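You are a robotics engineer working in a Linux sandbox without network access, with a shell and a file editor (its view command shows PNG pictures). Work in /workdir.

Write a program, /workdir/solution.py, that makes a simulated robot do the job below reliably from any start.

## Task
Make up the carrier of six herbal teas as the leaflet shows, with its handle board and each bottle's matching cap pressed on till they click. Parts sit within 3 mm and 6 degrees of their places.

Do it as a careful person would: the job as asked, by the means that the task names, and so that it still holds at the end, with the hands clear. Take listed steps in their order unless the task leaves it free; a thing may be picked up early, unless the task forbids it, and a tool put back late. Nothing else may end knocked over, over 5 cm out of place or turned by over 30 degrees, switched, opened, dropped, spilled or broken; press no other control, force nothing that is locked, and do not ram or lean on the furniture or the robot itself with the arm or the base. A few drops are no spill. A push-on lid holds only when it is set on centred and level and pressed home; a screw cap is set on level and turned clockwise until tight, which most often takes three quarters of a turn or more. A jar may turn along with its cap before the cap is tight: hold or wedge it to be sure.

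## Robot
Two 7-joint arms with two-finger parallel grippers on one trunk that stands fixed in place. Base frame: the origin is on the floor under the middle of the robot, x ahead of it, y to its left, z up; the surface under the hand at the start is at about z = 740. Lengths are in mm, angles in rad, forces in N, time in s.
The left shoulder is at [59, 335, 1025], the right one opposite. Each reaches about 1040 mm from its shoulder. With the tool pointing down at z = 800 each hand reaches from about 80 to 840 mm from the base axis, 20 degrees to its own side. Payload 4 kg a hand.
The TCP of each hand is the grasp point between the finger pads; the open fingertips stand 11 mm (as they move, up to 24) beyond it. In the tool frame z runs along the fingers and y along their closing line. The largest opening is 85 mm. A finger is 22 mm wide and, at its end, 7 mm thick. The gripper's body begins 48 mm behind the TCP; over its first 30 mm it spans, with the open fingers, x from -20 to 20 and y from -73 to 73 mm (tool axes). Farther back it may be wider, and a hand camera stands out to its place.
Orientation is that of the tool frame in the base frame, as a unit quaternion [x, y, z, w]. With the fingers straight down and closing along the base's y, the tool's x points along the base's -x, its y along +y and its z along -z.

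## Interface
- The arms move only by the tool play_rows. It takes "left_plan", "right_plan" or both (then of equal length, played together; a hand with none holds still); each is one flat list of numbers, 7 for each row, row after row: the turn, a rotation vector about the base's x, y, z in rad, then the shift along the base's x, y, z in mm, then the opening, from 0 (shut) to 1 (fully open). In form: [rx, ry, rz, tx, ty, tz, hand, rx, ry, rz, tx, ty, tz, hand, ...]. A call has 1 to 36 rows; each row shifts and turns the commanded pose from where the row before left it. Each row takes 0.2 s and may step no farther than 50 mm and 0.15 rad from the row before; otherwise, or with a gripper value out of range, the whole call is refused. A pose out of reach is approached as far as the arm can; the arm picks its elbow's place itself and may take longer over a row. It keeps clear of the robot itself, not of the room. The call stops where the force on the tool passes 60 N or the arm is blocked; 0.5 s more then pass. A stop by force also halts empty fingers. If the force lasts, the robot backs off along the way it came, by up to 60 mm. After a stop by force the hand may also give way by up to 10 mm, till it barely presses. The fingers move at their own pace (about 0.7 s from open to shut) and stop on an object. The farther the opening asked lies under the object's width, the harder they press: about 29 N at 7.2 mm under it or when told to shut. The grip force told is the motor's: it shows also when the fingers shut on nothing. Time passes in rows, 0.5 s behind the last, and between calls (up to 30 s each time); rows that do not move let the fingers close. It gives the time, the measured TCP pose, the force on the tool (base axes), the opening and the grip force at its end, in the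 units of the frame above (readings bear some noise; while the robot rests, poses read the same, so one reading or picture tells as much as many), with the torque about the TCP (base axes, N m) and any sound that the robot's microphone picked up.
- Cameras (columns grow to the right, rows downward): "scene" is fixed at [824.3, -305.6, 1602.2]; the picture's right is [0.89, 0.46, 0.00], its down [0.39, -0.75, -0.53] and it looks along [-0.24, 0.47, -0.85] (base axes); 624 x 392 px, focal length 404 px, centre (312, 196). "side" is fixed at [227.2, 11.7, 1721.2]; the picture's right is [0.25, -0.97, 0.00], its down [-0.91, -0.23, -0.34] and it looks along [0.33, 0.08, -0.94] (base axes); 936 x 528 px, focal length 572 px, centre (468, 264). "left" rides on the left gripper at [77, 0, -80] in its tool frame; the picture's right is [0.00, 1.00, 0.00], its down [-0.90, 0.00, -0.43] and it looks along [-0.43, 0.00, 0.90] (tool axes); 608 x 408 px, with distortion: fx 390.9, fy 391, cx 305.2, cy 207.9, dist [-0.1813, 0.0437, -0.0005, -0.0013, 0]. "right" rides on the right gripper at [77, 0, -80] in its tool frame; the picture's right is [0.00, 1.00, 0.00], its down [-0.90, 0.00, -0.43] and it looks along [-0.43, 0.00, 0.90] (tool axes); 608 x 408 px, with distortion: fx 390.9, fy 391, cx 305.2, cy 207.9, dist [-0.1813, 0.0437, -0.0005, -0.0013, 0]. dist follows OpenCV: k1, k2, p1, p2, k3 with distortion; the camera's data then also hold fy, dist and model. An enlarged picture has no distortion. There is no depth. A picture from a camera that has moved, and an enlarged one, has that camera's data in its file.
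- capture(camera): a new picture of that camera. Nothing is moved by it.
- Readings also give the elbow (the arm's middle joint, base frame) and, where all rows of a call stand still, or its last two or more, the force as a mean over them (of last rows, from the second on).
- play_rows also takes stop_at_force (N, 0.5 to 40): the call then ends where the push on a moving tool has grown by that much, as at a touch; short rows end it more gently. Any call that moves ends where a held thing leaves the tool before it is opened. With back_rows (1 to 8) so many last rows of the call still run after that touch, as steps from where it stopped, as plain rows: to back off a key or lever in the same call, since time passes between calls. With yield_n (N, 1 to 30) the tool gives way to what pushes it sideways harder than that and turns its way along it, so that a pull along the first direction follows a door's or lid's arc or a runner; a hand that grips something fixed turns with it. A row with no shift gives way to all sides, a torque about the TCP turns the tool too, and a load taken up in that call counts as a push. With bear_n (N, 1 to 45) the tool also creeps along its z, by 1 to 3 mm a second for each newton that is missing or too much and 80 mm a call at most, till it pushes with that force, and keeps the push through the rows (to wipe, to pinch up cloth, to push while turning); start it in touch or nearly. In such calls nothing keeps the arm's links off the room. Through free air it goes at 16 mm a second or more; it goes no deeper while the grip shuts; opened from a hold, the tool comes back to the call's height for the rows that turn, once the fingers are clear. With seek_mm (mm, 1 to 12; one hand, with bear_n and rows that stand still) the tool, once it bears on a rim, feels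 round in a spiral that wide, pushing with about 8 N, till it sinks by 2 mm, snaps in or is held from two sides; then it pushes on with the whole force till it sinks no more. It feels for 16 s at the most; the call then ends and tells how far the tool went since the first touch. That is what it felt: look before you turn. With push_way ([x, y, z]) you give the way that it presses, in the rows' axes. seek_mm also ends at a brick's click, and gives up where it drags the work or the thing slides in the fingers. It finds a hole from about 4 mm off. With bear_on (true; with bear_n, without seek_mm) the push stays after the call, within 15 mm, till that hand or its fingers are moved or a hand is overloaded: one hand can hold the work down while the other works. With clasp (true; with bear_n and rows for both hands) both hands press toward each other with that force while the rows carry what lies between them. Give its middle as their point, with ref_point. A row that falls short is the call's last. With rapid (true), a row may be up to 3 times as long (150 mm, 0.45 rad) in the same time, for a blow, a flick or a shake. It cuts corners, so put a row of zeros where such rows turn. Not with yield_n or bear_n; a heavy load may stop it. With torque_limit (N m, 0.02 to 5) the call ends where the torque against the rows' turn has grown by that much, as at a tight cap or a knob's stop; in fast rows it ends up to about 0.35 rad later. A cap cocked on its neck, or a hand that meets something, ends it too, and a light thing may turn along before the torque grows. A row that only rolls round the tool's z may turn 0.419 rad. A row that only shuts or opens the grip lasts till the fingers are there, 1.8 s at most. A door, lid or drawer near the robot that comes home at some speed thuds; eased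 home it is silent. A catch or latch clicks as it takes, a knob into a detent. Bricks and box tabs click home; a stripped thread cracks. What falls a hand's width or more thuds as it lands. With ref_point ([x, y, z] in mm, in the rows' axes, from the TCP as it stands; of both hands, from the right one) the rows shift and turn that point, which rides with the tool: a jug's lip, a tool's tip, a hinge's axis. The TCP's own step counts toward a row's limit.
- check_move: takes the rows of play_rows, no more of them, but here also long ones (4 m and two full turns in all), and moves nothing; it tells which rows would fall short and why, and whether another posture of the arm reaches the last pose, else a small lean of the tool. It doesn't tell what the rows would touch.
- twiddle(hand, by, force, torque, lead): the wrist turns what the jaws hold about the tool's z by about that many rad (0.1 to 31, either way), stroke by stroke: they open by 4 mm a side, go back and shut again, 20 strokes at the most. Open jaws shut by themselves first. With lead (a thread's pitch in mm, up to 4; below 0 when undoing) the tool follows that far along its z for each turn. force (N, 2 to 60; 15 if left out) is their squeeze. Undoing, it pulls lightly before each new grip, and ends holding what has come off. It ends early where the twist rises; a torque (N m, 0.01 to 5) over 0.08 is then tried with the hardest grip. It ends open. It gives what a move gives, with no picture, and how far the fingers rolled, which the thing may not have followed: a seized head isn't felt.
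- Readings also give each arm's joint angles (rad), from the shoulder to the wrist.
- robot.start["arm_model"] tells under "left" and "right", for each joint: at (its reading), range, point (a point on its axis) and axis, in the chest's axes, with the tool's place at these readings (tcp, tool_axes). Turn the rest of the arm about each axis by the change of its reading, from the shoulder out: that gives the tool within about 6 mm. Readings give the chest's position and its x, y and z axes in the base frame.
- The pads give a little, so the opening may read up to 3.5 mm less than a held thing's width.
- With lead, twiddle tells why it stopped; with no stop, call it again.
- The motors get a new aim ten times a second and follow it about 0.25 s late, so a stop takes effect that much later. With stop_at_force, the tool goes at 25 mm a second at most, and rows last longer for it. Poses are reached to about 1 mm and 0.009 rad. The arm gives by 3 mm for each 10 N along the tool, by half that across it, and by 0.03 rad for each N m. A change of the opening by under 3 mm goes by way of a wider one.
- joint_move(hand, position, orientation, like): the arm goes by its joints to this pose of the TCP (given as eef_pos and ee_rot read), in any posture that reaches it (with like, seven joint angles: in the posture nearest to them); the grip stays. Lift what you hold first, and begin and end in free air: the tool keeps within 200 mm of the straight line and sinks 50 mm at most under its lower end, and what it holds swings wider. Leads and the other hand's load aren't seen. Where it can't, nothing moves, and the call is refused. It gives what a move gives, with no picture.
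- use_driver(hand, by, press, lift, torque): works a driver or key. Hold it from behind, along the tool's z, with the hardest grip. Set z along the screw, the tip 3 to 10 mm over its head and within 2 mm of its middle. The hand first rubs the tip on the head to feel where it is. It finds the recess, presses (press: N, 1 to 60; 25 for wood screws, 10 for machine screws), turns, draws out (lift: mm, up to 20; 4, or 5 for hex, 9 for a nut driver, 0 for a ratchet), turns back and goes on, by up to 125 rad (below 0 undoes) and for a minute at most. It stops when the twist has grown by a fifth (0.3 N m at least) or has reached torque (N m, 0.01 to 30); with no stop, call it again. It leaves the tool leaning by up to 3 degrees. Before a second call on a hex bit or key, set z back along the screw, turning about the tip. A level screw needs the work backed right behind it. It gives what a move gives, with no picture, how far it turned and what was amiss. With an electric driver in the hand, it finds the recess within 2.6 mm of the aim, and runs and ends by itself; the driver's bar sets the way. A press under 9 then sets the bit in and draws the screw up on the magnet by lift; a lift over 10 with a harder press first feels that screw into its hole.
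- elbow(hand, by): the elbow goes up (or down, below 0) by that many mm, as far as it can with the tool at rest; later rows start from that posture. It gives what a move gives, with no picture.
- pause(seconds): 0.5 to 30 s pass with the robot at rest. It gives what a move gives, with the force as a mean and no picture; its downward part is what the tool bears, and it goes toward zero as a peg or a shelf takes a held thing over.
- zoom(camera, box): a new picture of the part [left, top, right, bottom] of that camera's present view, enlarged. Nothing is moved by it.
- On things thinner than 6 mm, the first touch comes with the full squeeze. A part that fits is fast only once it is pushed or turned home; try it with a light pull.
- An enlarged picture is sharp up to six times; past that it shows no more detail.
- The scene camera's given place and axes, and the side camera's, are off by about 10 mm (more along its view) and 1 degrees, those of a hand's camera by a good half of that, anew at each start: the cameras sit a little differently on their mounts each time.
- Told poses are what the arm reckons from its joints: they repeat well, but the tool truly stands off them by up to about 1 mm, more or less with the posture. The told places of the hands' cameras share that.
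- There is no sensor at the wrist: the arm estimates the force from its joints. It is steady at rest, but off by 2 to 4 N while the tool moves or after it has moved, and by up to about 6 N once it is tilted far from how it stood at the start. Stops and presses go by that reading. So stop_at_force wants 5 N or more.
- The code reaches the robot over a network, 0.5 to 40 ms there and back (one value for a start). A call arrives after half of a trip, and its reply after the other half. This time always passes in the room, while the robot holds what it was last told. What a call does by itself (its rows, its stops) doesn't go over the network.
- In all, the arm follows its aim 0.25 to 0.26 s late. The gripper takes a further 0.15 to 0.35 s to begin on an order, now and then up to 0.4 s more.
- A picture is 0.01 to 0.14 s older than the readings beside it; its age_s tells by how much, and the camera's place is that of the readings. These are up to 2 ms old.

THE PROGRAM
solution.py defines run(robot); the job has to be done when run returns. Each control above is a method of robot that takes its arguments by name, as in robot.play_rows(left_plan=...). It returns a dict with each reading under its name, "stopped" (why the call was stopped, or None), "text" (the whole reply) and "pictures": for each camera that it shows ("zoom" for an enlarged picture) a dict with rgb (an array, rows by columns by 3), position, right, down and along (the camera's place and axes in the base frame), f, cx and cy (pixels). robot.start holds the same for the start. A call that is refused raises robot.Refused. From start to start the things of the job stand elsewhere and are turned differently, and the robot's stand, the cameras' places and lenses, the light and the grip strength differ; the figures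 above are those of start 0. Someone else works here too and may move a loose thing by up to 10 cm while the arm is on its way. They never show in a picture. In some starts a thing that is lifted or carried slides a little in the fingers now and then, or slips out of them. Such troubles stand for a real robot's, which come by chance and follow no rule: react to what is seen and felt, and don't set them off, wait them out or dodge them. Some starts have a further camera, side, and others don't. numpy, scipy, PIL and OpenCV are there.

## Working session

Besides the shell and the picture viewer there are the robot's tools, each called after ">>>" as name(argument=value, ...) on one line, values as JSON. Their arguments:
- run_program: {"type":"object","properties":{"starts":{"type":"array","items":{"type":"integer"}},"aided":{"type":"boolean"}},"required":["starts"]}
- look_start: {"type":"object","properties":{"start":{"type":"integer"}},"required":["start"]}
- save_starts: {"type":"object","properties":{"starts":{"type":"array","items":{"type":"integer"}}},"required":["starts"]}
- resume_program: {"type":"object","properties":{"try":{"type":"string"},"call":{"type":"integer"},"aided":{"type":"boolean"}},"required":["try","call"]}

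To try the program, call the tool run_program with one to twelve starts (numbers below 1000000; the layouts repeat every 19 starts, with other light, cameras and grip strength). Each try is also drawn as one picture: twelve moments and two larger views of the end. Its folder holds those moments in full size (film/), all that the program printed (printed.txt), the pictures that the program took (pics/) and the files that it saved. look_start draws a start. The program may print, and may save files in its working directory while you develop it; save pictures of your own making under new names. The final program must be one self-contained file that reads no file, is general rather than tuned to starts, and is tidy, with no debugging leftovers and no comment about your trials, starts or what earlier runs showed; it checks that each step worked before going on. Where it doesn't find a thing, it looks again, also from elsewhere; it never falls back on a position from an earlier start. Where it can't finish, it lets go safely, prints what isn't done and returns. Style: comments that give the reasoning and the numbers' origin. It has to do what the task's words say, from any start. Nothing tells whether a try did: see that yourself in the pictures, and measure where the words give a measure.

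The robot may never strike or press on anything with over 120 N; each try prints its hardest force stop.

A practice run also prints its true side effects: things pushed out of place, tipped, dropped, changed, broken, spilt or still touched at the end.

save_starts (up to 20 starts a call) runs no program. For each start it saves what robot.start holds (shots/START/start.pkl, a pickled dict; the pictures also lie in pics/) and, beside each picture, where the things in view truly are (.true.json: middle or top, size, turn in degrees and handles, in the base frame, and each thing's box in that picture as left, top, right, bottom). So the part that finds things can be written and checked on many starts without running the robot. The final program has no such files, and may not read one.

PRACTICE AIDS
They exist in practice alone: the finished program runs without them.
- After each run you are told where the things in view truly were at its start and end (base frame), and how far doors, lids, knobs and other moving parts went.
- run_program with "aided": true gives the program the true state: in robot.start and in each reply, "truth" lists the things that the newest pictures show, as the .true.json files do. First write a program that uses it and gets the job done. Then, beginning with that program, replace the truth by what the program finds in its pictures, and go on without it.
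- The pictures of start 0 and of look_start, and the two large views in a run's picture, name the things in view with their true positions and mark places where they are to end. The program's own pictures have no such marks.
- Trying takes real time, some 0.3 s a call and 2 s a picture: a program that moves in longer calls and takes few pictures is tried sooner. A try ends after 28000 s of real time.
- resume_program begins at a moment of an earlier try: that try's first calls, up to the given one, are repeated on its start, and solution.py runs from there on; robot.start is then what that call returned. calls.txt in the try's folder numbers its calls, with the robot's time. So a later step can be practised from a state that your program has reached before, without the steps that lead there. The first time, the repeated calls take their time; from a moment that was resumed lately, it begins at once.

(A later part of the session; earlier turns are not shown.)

```bash
cd /workdir && cat dev/src/20_vision.py && cat dev/src/30_hand.py
```

```text
# ---------------------------------------------------------------- pictures

# Mixes of red, green and blue in which a thing's edges stand out.
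GREY, BLUE, WOOD = (1 / 3, 1 / 3, 1 / 3), (0, 0, 1), (1, 0, -1)
TINT = {'yellow': (0.6, 0.4, -1), 'red': (1, -0.5, -0.5), 'green': (-1.4, 1.4, 0)}


def colour_cast(pictures):
    """A camera's colour of grey: most of what it sees is the grey worktop."""
    rgb = np.vstack([p['rgb'][::4, ::4].reshape(-1, 3) for p in pictures]).astype(float)
    rgb = rgb[(rgb.min(1) > 30) & (rgb.max(1) < 240) & (rgb.min(1) > 0.65 * rgb.max(1))]
    return np.median(rgb / rgb.mean(1, keepdims=True), 0)


class View:
    """A picture with its colour cast taken out, and its camera's pose."""

    def __init__(self, picture, cast, pose):
        self.lens = picture
        self.eye, self.axes = pose
        rgb = np.minimum(picture['rgb'] / cast, 255 / cast.max()).astype(np.float32)
        self.rgb = cv2.GaussianBlur(rgb, (0, 0), 0.7)
        self.clear = np.ones(rgb.shape[:2], np.float32)

    def pixels(self, points):
        d = (points - self.eye) @ self.axes
        x, y = (d[..., k] / np.maximum(d[..., 2], 1.0) for k in (0, 1))
        if 'dist' in self.lens:
            k1, k2, p1, p2, k3 = self.lens['dist']
            r2 = np.minimum(x * x + y * y, 2.0)
            k = 1 + r2 * (k1 + r2 * (k2 + r2 * k3))
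            x, y = (x * k + 2 * p1 * x * y + p2 * (r2 + 2 * x * x),
                    y * k + p1 * (r2 + 2 * y * y) + 2 * p2 * x * y)
        f = self.lens['f']
        uv = np.stack([self.lens['cx'] + f * x, self.lens['cy'] + self.lens.get('fy', f) * y], -1)
        return np.clip(uv, -9999, 9999)

    def across(self, points, tangents):
        """Pixels of edge points, and the edges' left in the picture."""
        uv = self.pixels(points)
        along = self.pixels(points + 0.2 * tangents) - uv
        return uv, along[..., ::-1] * [1, -1] / (np.linalg.norm(along, axis=-1, keepdims=True) + 1e-9)

    def scale(self, point):
        return self.lens['f'] / np.linalg.norm(point - self.eye)

    def read(self, image, uv):
        """The image's values at an array of pixels; 0 outside it."""
        grid = uv.reshape(-1, uv.shape[-2], 2).astype(np.float32)
        values = cv2.remap(image, grid[..., 0], grid[..., 1], cv2.INTER_LINEAR)
        return values.reshape(uv.shape[:-1] + image.shape[2:])

    def sees(self, uv):
        return self.read(self.clear, uv) > 0.999

    def colours(self, points):
        uv = self.pixels(points)
        return self.read(self.rgb, uv)[self.sees(uv)]

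    def channel(self, mix):
        """One mix of the colours, or with None all three."""
        return self.rgb if mix is None else self.rgb @ np.array(mix, np.float32)

    def without(self, hulls):
        """The view less what these convex clouds of points cover."""
        view = copy.copy(self)
        view.clear = self.clear.copy()
        for points in hulls:
            if ((points - self.eye) @ self.axes[:, 2]).min() > 5:
                cv2.fillConvexPoly(view.clear, cv2.convexHull(self.pixels(points).round().astype(np.int32)), 0)
        return view


def path(*corners, step=3.0):
    """Edge samples (point, tangent) along a line whose brighter side is on its left."""
    rows = []
    for a, b in zip(np.array(corners[:-1], float), np.array(corners[1:], float)):
        length = np.linalg.norm(b - a)
        n = max(1, int(length / step))
        rows += [np.r_[a + (b - a) * (k + 0.5) / n, (b - a) / length] for k in range(n)]
    return np.array(rows)


def ring(radius, z, sense=1):
    """A level circle's edge samples; sense 1 if it is brighter inside, -1 if outside."""
    a = np.arange(48) * 2 * np.pi / 48
    return np.c_[radius * np.cos(a), radius * np.sin(a), z + 0 * a,
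                 -sense * np.sin(a), sense * np.cos(a), 0 * a]


def fit(views, edges, mix, pose, slack, reach=2.5):
    """Moves a pose till a shape's edges lie on those of the pictures. edges(eye)
    gives those seen from there, slack is how far the pose may be off along and
    about its own axes (mm, rad), reach how far an edge is sought (mm).
    Gives the pose and the share of the edges in view that agree with it."""
    images = [view.channel(mix) for view in views]
    slack, moved = np.array(slack, float), np.zeros(6)
    for span in reach * np.array([1, 1, 0.6, 0.4, 0.25, 0, 0]):
        rows, gaps, weights, agree = [], [], [], []
        for view, image in zip(views, images):
            shape = edges(place(undo(pose), view.eye))
            points = place(pose, shape[:, :3])
            uv, left = view.across(points, shape[:, 3:] @ pose[1].T)
            scale = view.scale(points.mean(0))
            wide = max(2.0, max(span, 0.6) * scale)
            s = np.arange(-np.ceil(wide) - 1, np.ceil(wide) + 1.1, 0.5)
            line, along = uv[:, None] + left[:, None] * s[:, None], left[:, None, ::-1] * [-1, 1]
            profile = sum(view.read(image, line + k * along) for k in (-1, 0, 1)) / 3
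            rise = profile[:, 2:] - profile[:, :-2]
            rise = np.linalg.norm(rise, axis=2) / 1.5 if mix is None else rise
            a, b, c, s = rise[:, :-2], rise[:, 1:-1], rise[:, 2:], s[2:-2]
            # A picture's grain makes steps of up to 1.5 grey levels a pixel.
            peak = np.where((b >= a) & (b > c) & (b > 1.5), b, 0)
            best = np.arange(len(b)), np.argmax(np.sqrt(peak) * np.exp(-0.7 * (s / wide) ** 2), 1)
            gap = s[best[1]] + 0.25 * np.clip((a - c) / np.minimum(a - 2 * b + c, -1e-6), -2, 2)[best]
            seen = view.sees(uv + 2 * left) & view.sees(uv - 2 * left)
            pull = np.stack([((view.pixels(points + 0.1 * axis) - uv) * left).sum(1) / 0.1
                             for axis in pose[1].T], 1)
            rows.append(np.c_[pull, np.cross(shape[:, :3], pull)] / wide)
            gaps.append(gap / wide)
            weights.append(seen * peak[best] / (peak[best] + 4))
            agree.append(((np.abs(gap) < max(0.8, 0.5 * scale)) & (peak[best] > 0))[seen])
        rows, gaps, weights = np.vstack(rows) * slack, np.hstack(gaps), np.hstack(weights)
        step = np.zeros(6)
        for _ in range(4):
            # Edges further off than a third of the search count less and less.
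            w = weights / (0.3 + (gaps - rows @ step) ** 2 / 0.3) ** 2
            step = np.linalg.solve((rows.T * w) @ rows + np.eye(6), (rows.T * w) @ gaps - moved)
        moved += step
        pose = join(pose, ((step * slack)[:3], turn((step * slack)[3:])))
    agree = np.hstack(agree)
    return pose, agree.sum() / max(len(agree), 0.25 * len(shape))


def nudge(view, edges, mix, pose, ways):
    """The best for a shape of a set of moves, each (shift, turn) in the pose's own axes."""
    shape = edges(place(undo(pose), view.eye))
    shape = shape[view.sees(view.pixels(place(pose, shape[:, :3])))]
    if not len(shape):
        return pose
    shape = shape[::1 + len(shape) // 90]
    places, axes = place(pose, ways[:, :3]), pose[1] @ turn(ways[:, 3:])
    points, tangents = (np.einsum('kij,nj->kni', axes, shape[:, k:k + 3]) for k in (0, 3))
    uv, left = view.across(places[:, None] + points, tangents)
    wide = max(1.5, view.scale(place(pose, shape[:, :3].mean(0))))
    image = cv2.GaussianBlur(view.channel(mix), (0, 0), wide / 2)
    rise = view.read(image, uv + wide * left) - view.read(image, uv - wide * left)
    rise = np.linalg.norm(rise, axis=2) if mix is None else rise
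    best = np.argmax((rise / (np.abs(rise) + 10) * view.sees(uv)).sum(1))
    return places[best], axes[best]


def search(views, shape, mix, foot, middle, half, yaws=(0.0,), count=16):
    """Seeks the level edges of a thing whose foot is at that height, within half
    (x, y) of a middle. All pictures are laid on the edges' plane, where only what
    lies in it coincides. Gives (score, pose), best first."""
    step = 1.5
    rim = int(np.linalg.norm(shape[:, :2], axis=1).max() / step) + 2
    x, y = (m + step * np.arange(-int(h / step) - rim, int(h / step) + rim + 1)
            for m, h in zip(middle[:2], np.broadcast_to(half, 2)))
    grid = np.stack([*np.meshgrid(x, y, indexing='ij'), np.full((len(x), len(y)), foot + shape[0, 2])], -1)
    slope, seen = np.zeros((len(x), len(y), 2), np.float32), np.zeros((len(x), len(y)), np.float32)
    for view in views:
        uv = view.pixels(grid.astype(np.float32))
        rise = np.stack(np.gradient(cv2.GaussianBlur(view.read(view.channel(mix), uv), (0, 0), 0.8)), -1)
        valid = cv2.erode(view.sees(uv).astype(np.uint8), np.ones((5, 5), np.uint8))
        slope += valid[..., None] * rise / (np.linalg.norm(rise, axis=2, keepdims=True) + 2.5)
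        seen += valid
    slope /= np.maximum(seen, 1)[..., None]
    best, best_yaw = np.zeros(seen.shape), np.zeros(seen.shape)
    for yaw in yaws:
        points, along = (shape[:, k:k + 3] @ spin(yaw).T for k in (0, 3))
        stamp = np.zeros((2 * rim + 1, 2 * rim + 1, 3), np.float32)
        np.add.at(stamp, tuple((points[:, :2] / step).round().astype(int).T + rim),
                  np.c_[-along[:, 1], along[:, 0], np.ones(len(shape))] / len(shape))
        score = sum(cv2.filter2D(slope[..., k], -1, stamp[..., k]) for k in (0, 1))
        score /= np.maximum(0.7, cv2.filter2D(np.minimum(seen, 1), -1, stamp[..., 2]))
        best_yaw[score > best], best = yaw, np.maximum(best, score)
    best, found = best[rim:-rim, rim:-rim].copy(), []
    while len(found) < count and best.max() > 0.25:
        i, j = np.unravel_index(np.argmax(best), best.shape)
        found.append((best[i, j], at(x[i + rim], y[j + rim], foot, best_yaw[i + rim, j + rim])))
        cv2.circle(best, (int(j), int(i)), 16, 0, -1)
    return found


def hues(rgb):
    """Hue (degrees, red at 0, from -90) and saturation of rows of colours."""
    if not len(rgb):
        return np.zeros(0), np.zeros(0)
    hsv = cv2.cvtColor(np.asarray(rgb, np.float32)[None], cv2.COLOR_RGB2HSV)[0]
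    return (hsv[:, 0] + 90) % 360 - 90, hsv[:, 1]


def shares(rgb):
    """How much of these colours is yellow, red, green and grey. The wood's hue is
    30, the caps' are 42, 2 and 140; a gleam pales them but keeps the hue."""
    hue, sat = hues(rgb)
    kinds = {'yellow': (hue > 34) & (hue < 56) & (sat > 0.35), 'red': (np.abs(hue - 2) < 17) & (sat > 0.3),
             'green': (hue > 95) & (hue < 175) & (sat > 0.13), 'wood': (hue > 19) & (hue < 37) & (sat > 0.15),
             'grey': sat < 0.13}
    return {name: found.sum() / max(1, len(hue)) for name, found in kinds.items()}


# ---------------------------------------------------------------- the arms

# A hand's camera in its tool frame as it is meant to be mounted: place; right, down, along.
LENS = np.array([77.0, 0.0, -80.0]), np.array([[0, 1, 0], [-0.9026, 0, -0.4305], [-0.4305, 0, 0.9026]]).T
WIDE = 85.0


def tip(opening):
    """How far the fingertips stand beyond the TCP: they swing on links 57 mm long."""
    return 10.8 + np.sqrt(57.15 ** 2 - (opening / 2 - 5) ** 2) - 43.04


def pad_edges(eye):
    """Edges of the wide-open black pads (22 x 38 mm) and of their light backing."""
    y, z = 43.0, tip(WIDE)
    one = np.vstack([path((10.7, y + 1.5, z - 5), (10.7, y + 1.5, z - 36), step=1),
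                     path((10.7, y + 6.65, z - 36), (10.7, y + 6.65, z - 14), step=1),
                     path((10.7, y + 3, z - 37.76), (10.7, y + 6, z - 37.76), step=0.5),
                     path((-6.5, y, z), (6.5, y, z), step=1),
                     path((-11.4, y, z - 36), (-11.4, y, z - 6), step=1)])
    return np.vstack([one, one * [1, -1, 1, -1, 1, -1]])


def skin(solid, step=12.0):
    """Points on a solid: (middle, half sizes, whether it is round about its z)."""
    middle, half, is_round = solid
    axes = [np.linspace(-1, 1, int(2 * h / step) + 2) for h in half]
    points = np.stack(np.meshgrid(*axes), -1).reshape(-1, 3)
    points = points[np.abs(points).max(1) > 0.999]
    if is_round:
        flat = points[:, :2]
        flat *= np.abs(flat).max(1, keepdims=True) / (np.linalg.norm(flat, axis=1, keepdims=True) + 1e-9)
    return np.array(middle) + points * half


def finger_hulls(opening):
    """Each pad and each link, with a little to spare, in the tool frame."""
    y, z = opening / 2, tip(opening)
    pad = [(x, b, c) for x in (-12, 12) for b, c in
           ((y - 0.5, z), (y + 8, z), (y + 14, z - 15), (y + 14, z - 40), (y - 0.5, z - 40))]
    link = [(x, b, c) for x in (-15, 16) for b, c in
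            ((y + 4, z - 38), (y + 20, z - 32), (y + 32, z - 39), (y / 2 + 58, -48),
             (y / 2 + 58, -62), (y / 2 + 4, -62))]
    return [np.array(hull) * [1, side, 1] for hull in (pad, link) for side in (1, -1)]


def hand_points(opening):
    """Points all over the hand and wrist, in the tool frame."""
    points = [hull[k] + share * (hull[j] - hull[k]) for hull in finger_hulls(opening)
              for k in range(len(hull)) for j in range(k) for share in (0, 0.33, 0.67, 1)]
    body = [((0, 0, -68), (20, 73, 20), False), ((0, 0, -109), (38, 38, 21), True),
            ((-42, 0, -100), (13, 14, 22), False), ((82, 0, -97), (19, 14, 19), False),
            ((41, 0, -145), (41, 46, 15), False), ((0, 0, -200), (47, 47, 70), True)]
    return np.vstack([np.unique(np.round(np.array(points) / 1.5) * 1.5, axis=0)] + [skin(s, 18) for s in body])


class Hand:
    """One arm with its camera. Rows move the commanded pose, which the robot keeps
    from call to call and follows with a small chance error. So that pose, the aim,
    is kept here too: steering by the readings would add one such error to the next."""

    def __init__(self, robot, side):
        self.robot, self.side = robot, side
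        model = robot.start['arm_model'][side]
        joints = np.array(model['point'])
        self.shoulder = joints[1] + robot.start['chest position']
        self.stretch = np.linalg.norm(joints[3] - joints[1]) + np.linalg.norm(joints[5] - joints[3])
        self.length = np.linalg.norm(model['tcp'] - joints[5])
        self.skew = np.zeros(3), np.eye(3)
        self.lens, self.cast = LENS, np.ones(3)
        self.load = self.hold = None        # the thing held, and its pose in the tool frame
        self.first = None                   # that pose when it was gripped, and as it was seen then
        self.clicked, self.moves = False, 0
        self.read(robot.start)
        self.aim, self.ask = self.pose, self.opening

    def read(self, reply):
        side = self.side
        self.told = (np.array(reply[side + '_eef_pos'], float),
                     Rot.from_quat(reply[side + '_ee_rot']).as_matrix())
        self.pose = self.told[0] + self.skew[0], self.skew[1] @ self.told[1]
        self.opening = float(reply[side + '_opening'])
        self.joints, self.elbow = reply[side + '_joint angles'], np.array(reply[side + '_elbow'])
        self.stopped = reply.get('stopped')

    def spare(self, pose):
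        """How much reach is left at a pose; the last 10 mm of stretch are too slack to use."""
        return self.stretch - 10 - np.linalg.norm(pose[0] - self.length * pose[1][:, 2] - self.shoulder)

    def within_reach(self, pose):
        """The pose, its wrist leaning toward the shoulder as far as it must to get there."""
        for _ in range(25):
            if self.spare(pose) >= 0:
                break
            axis = np.cross(pose[1][:, 2], pose[0] - self.shoulder)
            pose = pose[0], turn(0.02 * axis / np.linalg.norm(axis)) @ pose[1]
        return pose

    def play(self, steps, **options):
        """Plays (turn, shift) rows; True if they all ran."""
        for k in range(0, len(steps), 36):
            part = steps[k:k + 36]
            plan = [float(v) for twist, shift in part for v in (*twist, *shift, min(1.0, self.ask / WIDE))]
            reply = self.robot.play_rows(**{self.side + '_plan': plan}, **options)
            self.read(reply)
            self.clicked |= any(line.startswith('heard') and ('snap' in line or 'click' in line)
                                for line in reply['text'].splitlines())
            if self.stopped:
                # After a touch the aim stays on the rows' line, else it is the reading.
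                way = sum(shift for _, shift in part)
                if 'line' in self.stopped and np.any(way) and not any(np.any(twist) for twist, _ in part):
                    self.aim = self.aim[0] + way * ((self.pose[0] - self.aim[0]) @ way) / (way @ way), self.aim[1]
                else:
                    self.aim, self.moves = self.pose, 1
                return False
            for twist, shift in part:
                self.aim = self.aim[0] + shift, turn(twist) @ self.aim[1]
        return True

    def go(self, *poses, opening=None, pace=45.0):
        """Goes through free air by straight legs, eased at their ends, at pace mm a row."""
        self.ask = self.ask if opening is None else opening
        steps = []
        for start, goal in zip((self.aim,) + poses, poses):
            shift, twist = goal[0] - start[0], rotvec(goal[1] @ start[1].T)
            rows = max(np.linalg.norm(shift) / pace, np.linalg.norm(twist) / (pace * 0.003))
            share = np.ones(int(np.ceil(rows + 1.0)) if rows > 0.4 else 1)
            share[[0, -1]] = 0.5
            steps += [(twist * s, shift * s) for s in share / share.sum()]
        if not self.play(steps):
            raise Setback('a move was stopped: ' + self.stopped)
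        off, askew = self.pose[0] - self.aim[0], rotvec(self.pose[1] @ self.aim[1].T)
        if np.linalg.norm(off) > 4.0 or np.linalg.norm(askew) > 0.04:
            self.aim, self.moves = self.pose, 1
            raise Setback('the arm fell short')
        # The aim began as one reading: a running mean of the later ones trues it.
        self.moves += 1
        share = max(0.15, 1.0 / (self.moves + 1))
        self.aim = self.aim[0] + share * off, turn(share * askew) @ self.aim[1]

    def lift_elbow(self):
        """Over many moves the elbow drifts sideways, the left one toward the wall."""
        side = np.cross(UP, self.pose[0] - self.length * self.pose[1][:, 2] - self.shoulder)
        if abs((self.elbow - self.shoulder) @ side) > 45 * np.linalg.norm(side):
            before = self.elbow
            self.read(self.robot.elbow(hand=self.side, by=150))
            dbg('elbow', before, self.elbow, self.joints, self.pose[0] - self.aim[0])

    def feel(self, force, *legs, way=-UP):
        """Moves by legs of (mm, mm a row) until a touch; True if it touched."""
        steps = []
        for length, pace in legs:
            n = int(np.ceil(length / pace))
            steps += [(np.zeros(3), way * length / n) for _ in range(n)]
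        return not self.play(steps, stop_at_force=force)

    def grip(self, opening):
        self.ask = opening
        self.play([(np.zeros(3), np.zeros(3))] * 2)

    def picture(self):
        return self.robot.capture(camera=self.side)['pictures'][self.side]

    def calibrate(self, pictures):
        """The camera sits up to 2 cm and a degree off its mount. The open fingers,
        which it always sees, show where it is. True if they were made out."""
        self.cast = colour_cast(pictures)
        views = [View(picture, self.cast, LENS) for picture in pictures]
        ways = lattice((18, 1.5), (18, 1.5), (27, 3), 0, 0, 0)
        fits = [fit(views, pad_edges, GREY, nudge(view, pad_edges, GREY, at(0, 0, 0), ways),
                    (5, 5, 5, 0.02, 0.02, 0.02), 3) for view in views[-2:]]
        pose, agree = max(fits, key=lambda found: found[1])
        self.lens = join(undo(pose), LENS)
        dbg('calib', self.side, agree, self.lens[0] - LENS[0], self.cast)
        return agree > 0.7

    def view(self, picture):
        """A picture as a view from the trued camera, less the fingers."""
        told = np.array(picture['position']), np.column_stack([picture[k] for k in ('right', 'down', 'along')])
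        pose = join((told[0], Rot.from_matrix(told[1]).as_matrix()), undo(LENS))
        view = View(picture, self.cast, join(pose, self.lens))
        view.tool = pose
        return view.without([place(pose, hull) for hull in finger_hulls(self.opening)])

    def look(self):
        """A new view. The camera's told place and the tool's differ by a millimetre
        or so with the posture; the aim is kept in the camera's reckoning."""
        view = self.view(self.picture())
        self.aim = self.aim[0] + view.tool[0] - self.pose[0], view.tool[1] @ self.pose[1].T @ self.aim[1]
        self.skew = view.tool[0] - self.told[0], view.tool[1] @ self.told[1].T
        self.pose = view.tool
        return view

    def carrying(self, pose):
        """The tool's pose that brings the load to a pose."""
        return join(pose, undo(self.hold))
```

```bash
cd /workdir && cat dev/src/40_things.py
```

```text
# ---------------------------------------------------------------- the parts
# Each has its origin in the middle of its foot and its z up; a board's x runs along it.
# The carrier's x points away from the robot and its y to the left. Sizes are measured.

FLOOR = 8.0     # the carrier's floor
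HEIGHT = {'carrier': 62.0, 'divider': 66.0, 'handle': 170.0, 'bottle': 124.0, 'cap': 14.5}
WIDTH = {'divider': 5.0, 'handle': 5.0, 'bottle': 31.0, 'cap': 38.0}     # between the pads
SOLIDS = {
    'carrier': [((61.5 * x, 91.5 * y, 31), (4 if x else 65.5, 4 if y else 95.5, 31), False)
                for x, y in ((1, 0), (-1, 0), (0, 1), (0, -1))],
    'rack': [((0, 0, 9), (57, 50, 9), False)],
    'divider': [((0, 0, 33), (56.5, 2.5, 33), False)],
    'handle': [((0, 0, 41), (86.5, 2.5, 41), False), ((0, 0, 104), (76, 2.5, 22), False),
               ((0, 0, 148), (56, 2.5, 22), False)],
    'bottle': [((0, 0, 48), (25.5, 25.5, 48), True), ((0, 0, 110), (18, 18, 14), True)],
    'cap': [((0, 0, 7.25), (19, 19, 7.25), True)]}
# One half of a board's outline (x, z), from the foot up to the middle of the top.
OUTLINE = {
    'divider': [(56.5, 0), (56.5, 66), (5.5, 66), (3.25, 61), (3.25, 33)],
    'handle': [(86.5, 0), (86.5, 68), (56, 126), (56, 156), (54.9, 161.4), (51.9, 165.9),
               (47.4, 168.9), (42, 170), (0, 170)]}
RIM = np.vstack([path(*[(x * a, y * b, 62) for a, b in ((1, -1), (1, 1), (-1, 1), (-1, -1), (1, -1))][::sense])
                 for x, y, sense in ((65.5, 95.5, 1), (57.5, 87.5, -1))])
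MOUTH, TEA_LINE = ring(13.07, 124, -1), ring(18.5, 101.5)     # inside the lip; the white neck's foot
CAP_TOP = ring(18.95, 14.5)


def board_edges(kind, eye):
    """The edges of a board's narrow faces, which are lit from above, as far as they face the eye."""
    rows = []
    for side in (1, -1):
        corners = np.array([(side * x, 0, z) for x, z in OUTLINE[kind]], float)
        facing = [side * np.cross(b - a, eye - a)[1] > 0.15 * np.linalg.norm(b - a) * np.linalg.norm(eye - a)
                  and b[0] * side < a[0] * side and b[2] >= a[2] for a, b in zip(corners, corners[1:])]
        y = np.array([0, 2.5 * side, 0])
        for k in np.nonzero(facing)[0]:
            a, b = corners[k], corners[k + 1]
            rows += [path(a + y, b + y), path(b - y, a - y)]
            if not facing[k - 1]:
                rows.append(path(a - 0.7 * y, a + 0.7 * y, step=0.5))
            if b[0] and not facing[k + 1]:
                rows.append(path(b + 0.7 * y, b - 0.7 * y, step=0.5))
    return np.vstack(rows) if rows else path((-9, 2.5, 0), (9, 2.5, 0))


def bottle_edges(eye):
    """The mouth, and the neck's foot where the collar (radius 17.8, 10 mm higher) doesn't hide it."""
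    past = TEA_LINE[:, :2] + (eye[:2] - TEA_LINE[:, :2]) * 10 / max(20.0, eye[2] - 101.5)
    return np.vstack([MOUTH, TEA_LINE[np.linalg.norm(past, axis=1) > 18.4]])


def cap_outline(eye):
    """A cap against what is behind it: the foot on the eye's side, the top on the other."""
    near = CAP_TOP[:, :2] @ eye[:2] > 18.95 ** 2
    return CAP_TOP - np.outer(near, [0, 0, 14.5, 0, 0, 0])


class Thing:
    def __init__(self, kind, pose, colour=None):
        self.kind, self.pose, self.colour = kind, pose, colour
        self.mix = TINT[colour] if kind == 'cap' else BLUE if kind == 'bottle' else WOOD
        self.seat = None        # its pose in the carrier, once it is in

    def __str__(self):
        return ' '.join(filter(None, (self.colour, self.kind)))

    def edges(self, eye):
        if self.kind in OUTLINE:
            return board_edges(self.kind, eye)
        return bottle_edges(eye) if self.kind == 'bottle' else RIM if self.kind == 'carrier' else CAP_TOP

    def hulls(self, above=-np.inf):
        """Its solids as clouds of points, as far as they stand above a height."""
        clouds = [place(self.pose, skin(solid)) for solid in SOLIDS[self.kind]]
        return [np.maximum(c, [-np.inf, -np.inf, above]) for c in clouds if c[:, 2].max() > above + 3]

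    def gap(self, points):
        """The least distance of points from it; below 0 if one is inside."""
        local, least = place(undo(self.pose), points), np.inf
        for middle, half, is_round in SOLIDS[self.kind]:
            d = np.abs(local - middle)
            if is_round:
                d[:, 0], d[:, 1] = np.hypot(d[:, 0], d[:, 1]), 0
            d -= half
            least = min(least, (np.linalg.norm(np.maximum(d, 0), axis=1) + np.minimum(d.max(1), 0)).min())
        return least

    def fitted(self, views, pose=None, rise=1.5):
        """Its pose in the views, standing level, and how well that agrees."""
        yaw = 0.0 if self.kind in ('bottle', 'cap') else 0.03
        return fit(views, self.edges, self.mix, pose or self.pose, (3, 3, rise, 0, 0, yaw))

    def tint(self, views):
        """The shares of colours on a cap's top, or on a bottle's shoulder and label's borders."""
        found = []
        for view in views:
            eye = place(undo(self.pose), view.eye)
            if self.kind == 'cap':
                points = np.vstack([ring(r, 14.5)[:, :3] for r in (3, 7, 11, 15)])
            else:
                points = np.vstack([ring(r, z)[:, :3] for r, z in ((21, 98), (22.5, 95), (25.3, 73.5), (25.3, 22.5))])
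                # The shoulder slopes; the label is only clear from 20 degrees off the vertical.
                points = points[points[:, :2] @ eye[:2] / 25 - 25 > np.where(points[:, 2] > 90, -10, 0.35 * eye[2] - 25)]
            if len(points):
                found.append(view.colours(place(self.pose, points)))
        return shares(np.vstack(found) if found else [])


def find_carrier(views, middle, half, yaws):
    best = None, 0.55
    for _, pose in search(views, RIM, WOOD, TABLE, middle, half, yaws, 2):
        carrier = Thing('carrier', pose)
        carrier.pose, agree = carrier.fitted(views)
        dbg('carrier?', carrier.pose[0], agree)
        best = max(best, (carrier, agree), key=lambda found: found[1])
    return best[0]


def find_boards(views, kind, middle, half):
    """Boards that stand in the rack, whose plate is 4 mm thick."""
    top = board_edges(kind, 999 * UP)
    top = top[top[:, 2] == HEIGHT[kind]]
    found = []
    for score, pose in search(views, top, WOOD, TABLE + 4, middle, half, np.arange(-45, 46, 2.0), 4):
        board = Thing(kind, pose)
        pose = nudge(min(views, key=lambda v: np.linalg.norm(v.eye - board.pose[0])), board.edges, WOOD, pose,
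                     lattice((9, 1), 0, 0, 0, 0, 0))
        board.pose, agree = board.fitted(views, pose)
        dbg(kind + '?', board.pose[0], score, agree) if score > 0.4 and agree > 0.4 else 0
        if score > 0.5 and agree > 0.5 and all(np.linalg.norm(b.pose[0] - pose[0]) > 30 for b in found):
            found.append(board)
    return found


def find_bottles(views, middle, half):
    found = []
    for score, pose in search(views, MOUTH, BLUE, TABLE, middle, half, count=int(np.max(half) / 12) + 1):
        bottle = Thing('bottle', pose)
        bottle.pose, agree = bottle.fitted(views)
        tint = bottle.tint(views)
        dbg('bottle?', bottle.pose[0], '%.2f %.2f' % (score, agree), {k: round(float(v), 2) for k, v in tint.items()}) if 0.42 < agree < 0.7 else 0
        # The green bottles' tea is nearly black: only their labels have the colour.
        if agree > 0.55 and tint['grey'] < 0.85:
            bottle.colour = max(('yellow', 'red', 'green'), key=lambda c: tint[c] + (0.25 if c == 'green' else 0))
            found.append((agree, bottle))
    return [bottle for _, bottle in sorted(found, key=lambda f: -f[0])]


def find_caps(views, colour, middle, half):
    """Discs of the cap's size that are evenly of its colour and lie on the grey worktop:
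    the leaflet's printed caps have brown round them, another job's plug has slots."""
    found = []
    for score, pose in search(views, CAP_TOP, TINT[colour], TABLE, middle, half, count=8):
        cap = Thing('cap', pose, colour)
        near = sorted((v for v in views if v.sees(v.pixels(place(pose, CAP_TOP[:, :3]))).mean() > 0.7),
                      key=lambda v: -Thing('cap', pose, colour).tint([v])[colour])[:2]
        if not near:
            continue
        cap.pose, agree = cap.fitted(near)
        top = near[0].colours(place(cap.pose, np.vstack([ring(r, 14.5)[:, :3] for r in (3, 6, 9, 12)]))).sum(1)
        even = np.percentile(top, 3) / np.median(top)
        around = shares(near[0].colours(place(cap.pose, ring(28, 7)[:, :3])))['grey']
        dbg(colour, 'cap?', cap.pose[0], '%.2f %.2f tint %.2f even %.2f around %.2f' % (score, agree, cap.tint(near[:1])[colour], even, around)) if agree > 0.45 and cap.tint(near[:1])[colour] > 0.3 and (agree < 0.7 or even < 0.88 or around < 0.5 or cap.tint(near[:1])[colour] < 0.9) else 0
        if agree > 0.6 and cap.tint(near[:1])[colour] > 0.8 and even > 0.8 and around > 0.35:
            found.append(cap)
    return found
```

```bash
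cd /workdir && cat dev/src/50_job.py
```

```text
# ---------------------------------------------------------------- the job

# The leaflet's steps: kind, colour and seat in the carrier, whose red dot is at +y.
# Cells lie 60 mm apart; a cap that is home covers the top 3 mm of its bottle and more.
CELLS = [(colour, x, y) for colour, y in (('yellow', 60), ('red', 0), ('green', -60)) for x in (30, -30)]
STEPS = ([('divider', None, (0, y, FLOOR, 0)) for y in (30, -30)] + [('handle', None, (0, 0, FLOOR, 90))]
         + [('bottle', colour, (x, y, FLOOR, 0)) for colour, x, y in CELLS]
         + [('cap', colour, (x, y, FLOOR + 113.5, 0)) for colour, x, y in CELLS])
# Openings on the way to a part and on letting go: what the neighbours leave room for.
OPENING = {'divider': (24, 22), 'handle': (25, 25), 'bottle': (52, 46), 'cap': (56, 50)}
# How far above its seat a part's foot meets the first thing that it could catch on.
ENTRY = {'divider': 54.0, 'handle': 66.0, 'bottle': 66.0, 'cap': 10.5}
# The left camera's x and y at z = 1150, and the tool's tilt: at 25 it looks straight down.
SURVEY = [(590, 310, 12), (700, 310, 25), (700, 80, 25), (700, -100, 25), (590, -60, 12), (570, 130, 15)]
ELSEWHERE = [(520, 230, 0), (640, 390, 18), (750, 200, 32), (730, -20, 32), (640, -150, 15), (520, -80, 0)]


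def grip_on(kind, tilt, shift):
    """The tool's pose in a part's frame as it grips it, shifted along the part's x."""
    lean, axes = np.radians(tilt), tool(0, tilt)
    if kind in OUTLINE:     # a point 12 mm up the pads, 9 mm under the top edge
        up, height = 12, HEIGHT[kind] - 9
    elif kind == 'bottle':  # flat on the neck, the pads' corners just over the collar at 112
        up, height = 4, 117 + 8 * np.tan(lean)
    else:                   # the pads' corners 3 mm over the cap's foot
        up, height = 3, 6 + 11 * np.sin(lean)
    return np.array([shift, 0, height]) - axes[:, 2] * (tip(WIDTH[kind]) - up), axes


def apart(one, other):
    return np.linalg.norm((one[0] - other[0])[:2])


class Job:
    def __init__(self, robot):
        self.robot = robot
        self.left, self.right = Hand(robot, 'left'), Hand(robot, 'right')
        self.carrier = self.rack = None
        self.loose, self.placed = [], []
        self.dot = 1        # -1 if the carrier stands with its red dot to the right

    # ---- knowing where things are

    def things(self):
        return [t for t in (self.carrier, self.rack) if t] + self.loose + self.placed

    def move_carrier(self, pose):
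        self.carrier.pose = pose
        for thing in self.placed:
            thing.pose = join(pose, thing.seat)

    def outside(self, thing):
        return (np.abs(place(undo(self.carrier.pose), thing.pose[0])[:2]) > (65.5, 95.5)).any()

    def goal(self, seat):
        x, y, z, yaw = seat
        return join(self.carrier.pose, at(x, self.dot * y, z, yaw))

    def unfold(self, hand, park):
        """At the start the last joint is near its stop. Half a turn, away from the stop,
        brings the camera to the far side; the pictures on the way true the camera."""
        pictures = [self.robot.start['pictures'][hand.side]]
        left = hand is self.left
        yaw = 90 if (hand.joints[6] > 0) != left else -90
        for pose in ((np.array([480.0, 150 if left else -220, 1030]), tool(yaw, 5)), park):
            hand.go(pose, opening=WIDE)
            pictures.append(hand.picture())
        for shift in (40, -80, 40):
            if hand.calibrate(pictures):
                break
            hand.go((hand.aim[0] + [shift, 0, 0], hand.aim[1]))
            pictures.append(hand.picture())
        return [hand.view(picture) for picture in pictures]

    def survey(self, wanted, views=()):
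        """Finds the carrier and all loose parts. If fewer are seen than the steps
        still to do want, it looks from elsewhere too."""
        views = list(views)
        for places in (SURVEY, ELSEWHERE):
            for x, y, tilt in places:
                camera = np.array([x, y, 1150.0]), tool(0, tilt)
                self.travel(self.left, self.left.within_reach(join(camera, (-LENS[0], np.eye(3)))), WIDE)
                views.append(self.left.look())
            carrier = find_carrier(views, (620, 120), (230, 250), np.arange(-60, 61, 1.5))
            if not carrier:
                continue
            self.carrier = carrier
            self.move_carrier(carrier.pose)
            found = find_bottles(views, (600, 150), (300, 340))
            found += [cap for colour in TINT for cap in find_caps(views, colour, (600, 70), (300, 410))]
            for kind in OUTLINE:
                if any(step[0] == kind for step in wanted):
                    found += find_boards(views, kind, (720, -80), 150)
            self.loose = [t for t in found if self.outside(t)]
            boards = [t for t in self.loose if t.kind in OUTLINE]
            if len(boards) == 3:
                self.rack = Thing('rack', (np.mean([t.pose[0] for t in boards], 0), boards[0].pose[1]))
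            have = [(t.kind, t.colour) for t in self.loose + [h.load for h in (self.left, self.right) if h.load]]
            want = [step[:2] for step in wanted]
            dbg('survey', self.carrier.pose[0], heading(self.carrier.pose[1][:, 0]), [(str(t), t.pose[0].round().tolist()) for t in self.loose])
            if all(have.count(part) >= want.count(part) for part in want):
                break
        if not self.carrier:
            raise Setback('the carrier was not found')
        return views

    def find_dot(self, views):
        """The red dot is on one long face, 80 mm from its middle and 37 up. If that spot
        of the near face is bare wood, the carrier stands the other way round."""
        spot = place(self.carrier.pose, [-65.5, 80, 37] + lattice(0, (3, 1.5), (3, 1.5)))
        seen = []
        for view in views:
            sight = view.eye - spot[0]
            if -sight @ self.carrier.pose[1][:, 0] > 0.15 * np.linalg.norm(sight):
                seen.append(shares(view.without([h for t in self.loose for h in t.hulls()
                                                 if t.pose[0][0] < spot[0, 0]]).colours(spot)))
        dbg('dot', ['%.2f/%.2f' % (s['red'], s['wood']) for s in seen])
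        if any(s['red'] > 0.3 for s in seen):
            return 1
        return -1 if any(s['wood'] > 0.9 for s in seen) else 0

    def spot(self, hand, thing):
        """Looks at a loose part from close by; it must be about where it was."""
        views, middle = [hand.look()], thing.pose[0]
        bottles = find_bottles(views, middle, 140)
        if any(min(apart(b.pose, t.pose) for t in self.things()) > 15 for b in bottles if self.outside(b)):
            raise Setback('a bottle has been moved')
        if thing.kind in OUTLINE:
            ways = lattice((9, 1), (9, 1), 0, 0, 0, (0.06, 0.02))
            pose, agree = thing.fitted(views, nudge(views[0], thing.edges, WOOD, thing.pose, ways))
            found = [pose] if agree > 0.5 else []
        else:
            found = bottles if thing.kind == 'bottle' else find_caps(views, thing.colour, middle, 15)
            found = [t.pose for t in found if apart(t.pose, thing.pose) < 15]
        if not found:
            raise Setback(f'the {thing} is not where it was')
        dbg('spot', thing, found[0][0], found[0][0] - thing.pose[0])
        thing.pose = found[0][0], found[0][1] if thing.kind in OUTLINE else thing.pose[1]

    def sight_carrier(self, hand, view):
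        """Finds the carrier's rim again, less what the load and the parts in it hide."""
        view = view.without(hand.load.hulls() if hand.load else [])
        for attempt in range(2):
            rim = TABLE + HEIGHT['carrier']
            views = [view.without([hull for t in self.placed + self.loose for hull in t.hulls(rim + 13)])]
            pose = nudge(views[0], self.carrier.edges, WOOD, self.carrier.pose,
                         lattice((6, 1), (6, 1), 0, 0, 0, (0.03, 0.015)))
            pose, agree = self.carrier.fitted(views, pose)
            dbg('carrier', pose[0], '%.2f' % heading(pose[1][:, 0]), pose[0] - self.carrier.pose[0], '%.2f' % agree)
            if agree > 0.55:
                return self.move_carrier(pose)
            yaws = heading(self.carrier.pose[1][:, 0]) + np.arange(-45, 46, 1.5)
            for _, pose in search([view], RIM, WOOD, TABLE, self.carrier.pose[0], 120, yaws, 1):
                self.move_carrier(pose)
        raise Setback('the carrier is not where it was')

    def sight_load(self, hand, view, hold):
        """Where the load is seen in the tool frame. Between the pads it can
        only slide along them and swing about the closing line."""
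        load = hand.load
        pivot = np.array([0, 0, HEIGHT[load.kind] - 6]), np.eye(3)

        def edges(eye):
            return load.edges(eye + pivot[0]) - np.r_[pivot[0], 0, 0, 0]

        pose = join(join(view.tool, hold), pivot)
        slack = (3, 0.5, 3, 0.005, 0.08, 0.005)
        best = fit([view], edges, load.mix, pose, slack, 1.5)
        if best[1] < 0.7:
            pose = nudge(view, edges, load.mix, pose, lattice((8, 1), 0, (12, 1), 0, (0.36, 0.04), 0))
            again = fit([view], edges, load.mix, pose, slack, 1.5)
            best = again if again[1] > best[1] + 0.15 else best
        return join(undo(view.tool), join(best[0], undo(pivot))), best[1]

    def check_load(self, hand, view):
        """Follows a slide in the fingers. The change since the grip is used, so that what
        the fit always gets wrong drops out; a pixel or so comes with the changing light."""
        load, (hold, first) = hand.load, hand.first
        if abs(hand.opening - WIDTH[load.kind]) > 3.8:
            raise Setback(f'the {load} has slipped out')
        seen, agree = self.sight_load(hand, view, first)
        then, now = join(view.tool, first), join(view.tool, seen)
        shape = load.edges(place(undo(then), view.eye))
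        uv, left = view.across(place(then, shape[:, :3]), shape[:, 3:] @ then[1].T)
        moved = (np.abs(((view.pixels(place(now, shape[:, :3])) - uv) * left).sum(1)) * view.sees(uv)).max()
        hand.hold = join(join(seen, undo(first)), hold) if moved > 1.5 and agree > 0.4 else hold
        dbg('load', load, '%.2f moved %.1f' % (agree, moved), place(undo(hold), hand.hold[0]), np.degrees(rotvec(hold[1].T @ hand.hold[1])), 'SLIDE' if moved > 1.5 else '')
        load.pose = join(view.tool, hand.hold)

    # ---- moving

    def clearance(self, points, but):
        gaps = [t.gap(points) for t in self.things() if t is not but and np.linalg.norm(t.pose[0] - points[0]) < 450]
        return min(gaps + [WALL - 8 - points[:, 1].max()])

    def choose(self, hand, thing, goal):
        """The grip, and the part's turn here and at its goal, with most room round the hand.
        It must reach a little above both, where the part moves straight. Gives (cost, ...)."""
        board = thing.kind in OUTLINE
        points = [hand_points(opening) for opening in OPENING[thing.kind]]

        def cheapest(pose, yaws, grip, rise, points):
            best = np.inf, pose
            for yaw in yaws:
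                turned = pose[0], pose[1] @ spin(yaw)
                there, absolute = join(turned, grip), heading(turned[1][:, 0])
                if abs(absolute) < 115 and hand.spare(raised(there, rise)) > 0:
                    room = self.clearance(place(there, points), thing)
                    if room > 1:
                        cost = 30 / min(room, 20) + abs(absolute) / 100
                        best = min(best, (cost, turned), key=lambda found: found[0])
            return best

        best = (np.inf,)
        for tilt in {'divider': (25, 30, 35, 20), 'handle': (40, 43, 46, 49)}.get(thing.kind, range(6, 36, 3)):
            for shift in (0,) if board else (0, 2, 4):
                grip = grip_on(thing.kind, tilt, shift)
                cost = abs(tilt - 25) / 20 if board else tilt / 12 + shift / 3
                put = cheapest(goal, (0, 180) if board else (0, -8, 8), grip, 72, points[1])
                if cost + put[0] < best[0]:
                    here = thing.pose if board else at(*thing.pose[0])
                    take = cheapest(here, (0, 180) if board else range(-75, 76, 15), grip, 30, points[0])
                    best = min(best, (cost + put[0] + take[0], grip, take[1], put[1], tilt, shift), key=lambda found: found[0])
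        return best

    def travel(self, hand, goal=None, opening=None, above=False):
        """Up, across and down. Anything may have been moved since it was seen, so hand and
        load cross over the tallest thing. With above, it stops over the goal."""
        points = hand_points(hand.opening)
        if hand.load:
            points = np.vstack([points] + [place(hand.hold, skin(s)) for s in SOLIDS[hand.load.kind]])
        tallest = max([t.pose[0][2] + HEIGHT.get(t.kind, 0) for t in self.loose + self.placed]
                      + [TABLE + HEIGHT['bottle']])
        way = []
        for pose in (hand.aim, goal or hand.aim):
            low = place(pose, points)[:, 2].min()
            if not way and low < tallest:
                way.append(hand.within_reach(raised(pose, min(30, tallest - low))))
            way.append(hand.within_reach(raised(pose, max(0, tallest + 14 - low))))
        way += [goal] if goal and not above else []
        way = [b for a, b in zip([hand.aim] + way, way)
               if np.linalg.norm(a[0] - b[0]) + 100 * np.linalg.norm(a[1] - b[1]) > 0.5]
        hand.go(*way, opening=opening, pace=30 if hand.load else 45)
        hand.lift_elbow()

    # ---- taking and putting

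    def take(self, hand, kind, colour, goal):
        """Grips the loose part of that sort that suits the goal best."""
        plans = [(self.choose(hand, t, goal), t) for t in self.loose if (t.kind, t.colour) == (kind, colour)]
        if not plans:
            raise Setback(f'no {Thing(kind, goal, colour)} was found')
        plan, thing = min(plans, key=lambda found: found[0][0])
        if plan[0] == np.inf:
            raise Setback(f'there is no room to grip the {thing}')
        _, grip, thing.pose, turned = plan[:4]
        dbg('take', thing, thing.pose[0], 'cost %.1f yaw %.0f put %.0f' % (plan[0], heading(thing.pose[1][:, 0]), heading(turned[1][:, 0])), plan[4:])
        self.travel(hand, hand.within_reach(raised(join(thing.pose, grip), 60)), OPENING[kind][0], above=True)
        self.spot(hand, thing)
        hand.go(raised(join(thing.pose, grip), 28))
        self.settle(hand, thing, 6)
        hand.go(raised(join(thing.pose, grip), 22))
        if hand.feel(8, (22, 4)):
            raise Setback(f'the fingers touched something on the way to the {thing}')
        hand.grip(0)
        if abs(hand.opening - WIDTH[kind]) > 3.8:
            raise Setback(f'the fingers missed the {thing}')
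        view = self.settle(hand, thing, 8)
        self.loose.remove(thing)
        thing.home, thing.turn = thing.pose, goal[1].T @ turned[1]
        hand.load, hand.hold = thing, join(undo(view.tool), thing.pose)
        hand.first = hand.hold, self.sight_load(hand, view, hand.hold)[0]
        dbg('gripped', hand.opening)

    def settle(self, hand, thing, reach):
        """A last look at a part between or just under the fingers."""
        view = hand.look()
        ways = lattice((1.5 if thing.kind in OUTLINE else reach, 0.75), (reach, 0.75), 0, 0, 0, 0)
        pose, agree = thing.fitted([view], nudge(view, thing.edges, thing.mix, thing.pose, ways), 0.7)
        dbg('settle', thing, pose[0] - thing.pose[0], '%.2f' % agree)
        if agree < 0.45:
            raise Setback(f'the {thing} has been moved')
        thing.pose = pose
        return view

    def target(self, hand, seat):
        """Looks at the load and at where it is to go; gives that pose."""
        view, load = hand.look(), hand.load
        self.check_load(hand, view)
        self.sight_carrier(hand, view)
        goal = self.goal(seat)
        return goal[0], goal[1] @ load.turn

    def mouth(self, hand, goal):
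        """The cap's seat on the bottle as it really stands: it has 2 mm of play in its cell."""
        bottle = min((t for t in self.placed if t.kind == 'bottle'), key=lambda t: apart(t.pose, goal))
        hidden = hand.load.hulls() + [h for t in self.placed if t.kind == 'handle' for h in t.hulls(bottle.pose[0][2] + 140)]
        view = hand.look().without(hidden)
        pose = nudge(view, bottle.edges, BLUE, bottle.pose, lattice((5, 0.5), (5, 0.5), 0, 0, 0, 0))
        pose, agree = bottle.fitted([view], pose)
        dbg('mouth', pose[0], pose[0] - bottle.pose[0], '%.2f' % agree)
        if agree < 0.5:
            raise Setback(f'the mouth of the {bottle} was not made out')
        bottle.pose, bottle.seat = pose, join(undo(self.carrier.pose), pose)
        return place(pose, (0, 0, 113.5)), goal[1]

    def lower(self, hand, goal):
        """Lowers the load from just over its entry by touch; gives how far it stays above its seat.
        The stop comes a quarter second late, so the rows are short where a touch is likely."""
        kind = hand.load.kind
        entry = ENTRY[kind]

        def left():
            return (join(hand.pose, hand.hold)[0] - goal[0])[2]

        hand.clicked = False
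        legs = [(entry + 12, 1.0)] if kind == 'cap' else [(19.5, 1.5), (entry - 21, 4), (15, 1.5)]
        hand.feel(7, *legs)
        dbg('lowered %.1f' % left(), hand.clicked, (hand.stopped or '')[:50])
        if kind in ('cap', 'handle') and left() < 7 and not hand.clicked or kind == 'divider' and 2 < left() < entry - 15:
            hand.feel(22, (max(left(), 0) + 10, 1.0))
            dbg('pressed %.1f' % left(), hand.clicked, (hand.stopped or '')[:50])
        short = left()
        hand.play([(np.zeros(3), max(0.0, (hand.pose[0] - hand.aim[0])[2]) * UP)])      # take the push off
        return short

    def put(self, hand, seat):
        """Brings the load to its seat, lets go and looks whether it is there."""
        load, kind = hand.load, hand.load.kind
        # A bottle comes down 10 mm off the handle; a cap waits over the handle, where
        # the camera sees the mouth past it.
        aside = {'bottle': (10 * np.sign(seat[0]), 0, 0), 'cap': (-35, 0, 52)}.get(kind, (0, 0, 0))

        def waiting(goal):
            pose = goal[0] + self.carrier.pose[1] @ aside + (ENTRY[kind] + 10) * UP, goal[1]
            return hand.within_reach(hand.carrying(pose))

        goal = self.goal(seat)
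        # The handle and the leaning hand would hide the carrier, so that look is from short of it.
        self.travel(hand, waiting((goal[0] - [0, 110 * (kind == 'handle'), 0], goal[1] @ load.turn)), above=True)
        for _ in range(3):
            before = self.carrier.pose
            goal = self.target(hand, seat)
            self.travel(hand, waiting(goal), above=True)
            if apart(before, self.carrier.pose) < 15:
                break
        for miss in ((0, 0), (0, 0), (1, 0), (-1, 0), (0, 1.2), (0, -1.2)):
            if kind == 'cap':
                goal = self.mouth(hand, goal)
                hand.go(hand.carrying(raised(goal, ENTRY[kind] + 60)), pace=20)
            else:
                hand.go(waiting(goal), pace=20)
                goal = self.target(hand, seat)
            aim = place(goal, (*miss, 0)), goal[1]
            hand.go(hand.carrying(raised(aim, ENTRY[kind] + 4)), pace=15)
            if self.lower(hand, goal) < 3.5 and (hand.clicked or kind in ('divider', 'bottle')):
                break
            if abs(hand.opening - WIDTH[kind]) > 3.8:
                raise Setback(f'the {load} has slipped out')
            hand.go(hand.carrying(raised(aim, ENTRY[kind] + (60 if kind == 'cap' else 8))), waiting(goal), pace=10)
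        else:
            raise Setback(f'the {load} does not go in')
        hand.grip(OPENING[kind][1])
        hand.load = None
        load.pose, load.seat = goal, join(undo(self.carrier.pose), goal)
        self.placed.append(load)
        hand.go(raised(hand.aim, 20), raised(hand.aim, 68), pace=20)
        view = hand.look()
        pose, agree = load.fitted([view], nudge(view, load.edges, load.mix, goal, lattice((4, 0.5), (4, 0.5), 0, 0, 0, 0)))
        dbg('placed', load, pose[0] - goal[0], '%.2f' % agree)

    def recover(self, wanted):
        for hand in (self.left, self.right):
            if hand.load and abs(hand.opening - WIDTH[hand.load.kind]) > 3.8:
                hand.load = None
            if not hand.load:
                hand.grip(max(hand.ask, hand.opening + 15))
            self.travel(hand)
        self.travel(self.right, WAIT if self.right.load else PARK, above=True)
        if not self.left.load:
            self.survey(wanted)

    def step(self, kind, colour, seat):
        hand = self.right if kind == 'handle' else self.left
        if kind == 'divider' and not self.right.load and not hand.load:
            # The handle stands too close beside the last divider: the right hand lifts it away.
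            if all(self.choose(hand, t, self.goal(seat))[0] > 12 for t in self.loose if t.kind == kind):
                self.travel(hand, ASIDE)
                self.take(self.right, 'handle', None, self.goal(STEPS[2][2]))
                self.travel(self.right, WAIT)
        if kind == 'handle':
            self.travel(self.left, ASIDE)
        if not hand.load:
            self.take(hand, kind, colour, self.goal(seat))
        self.put(hand, seat)
        if kind == 'handle':
            self.travel(hand, PARK)

    def work(self):
        self.unfold(self.right, PARK)
        views = self.unfold(self.left, ASIDE)
        self.dot = self.find_dot(self.survey(STEPS, views)) or 1
        for k, step in enumerate(STEPS):
            for attempt in range(2):
                try:
                    if attempt:
                        self.recover(STEPS[k:])
                    self.step(*step)
                    break
                except (Setback, self.robot.Refused) as setback:
                    print('Setback:', str(setback)[:75])
            else:
                print('Not done: step', k)
                if self.left.load or step[0] == 'handle' and self.right.load:
                    return
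        self.travel(self.left, ASIDE)
        print('Done')


PARK = np.array([480.0, -380, 1030]), tool(0, 15)
WAIT = np.array([600.0, -330, 1000]), tool(45, 40)
ASIDE = np.array([480.0, 320, 1030]), tool(0, 5)


def run(robot):
    Job(robot).work()
```

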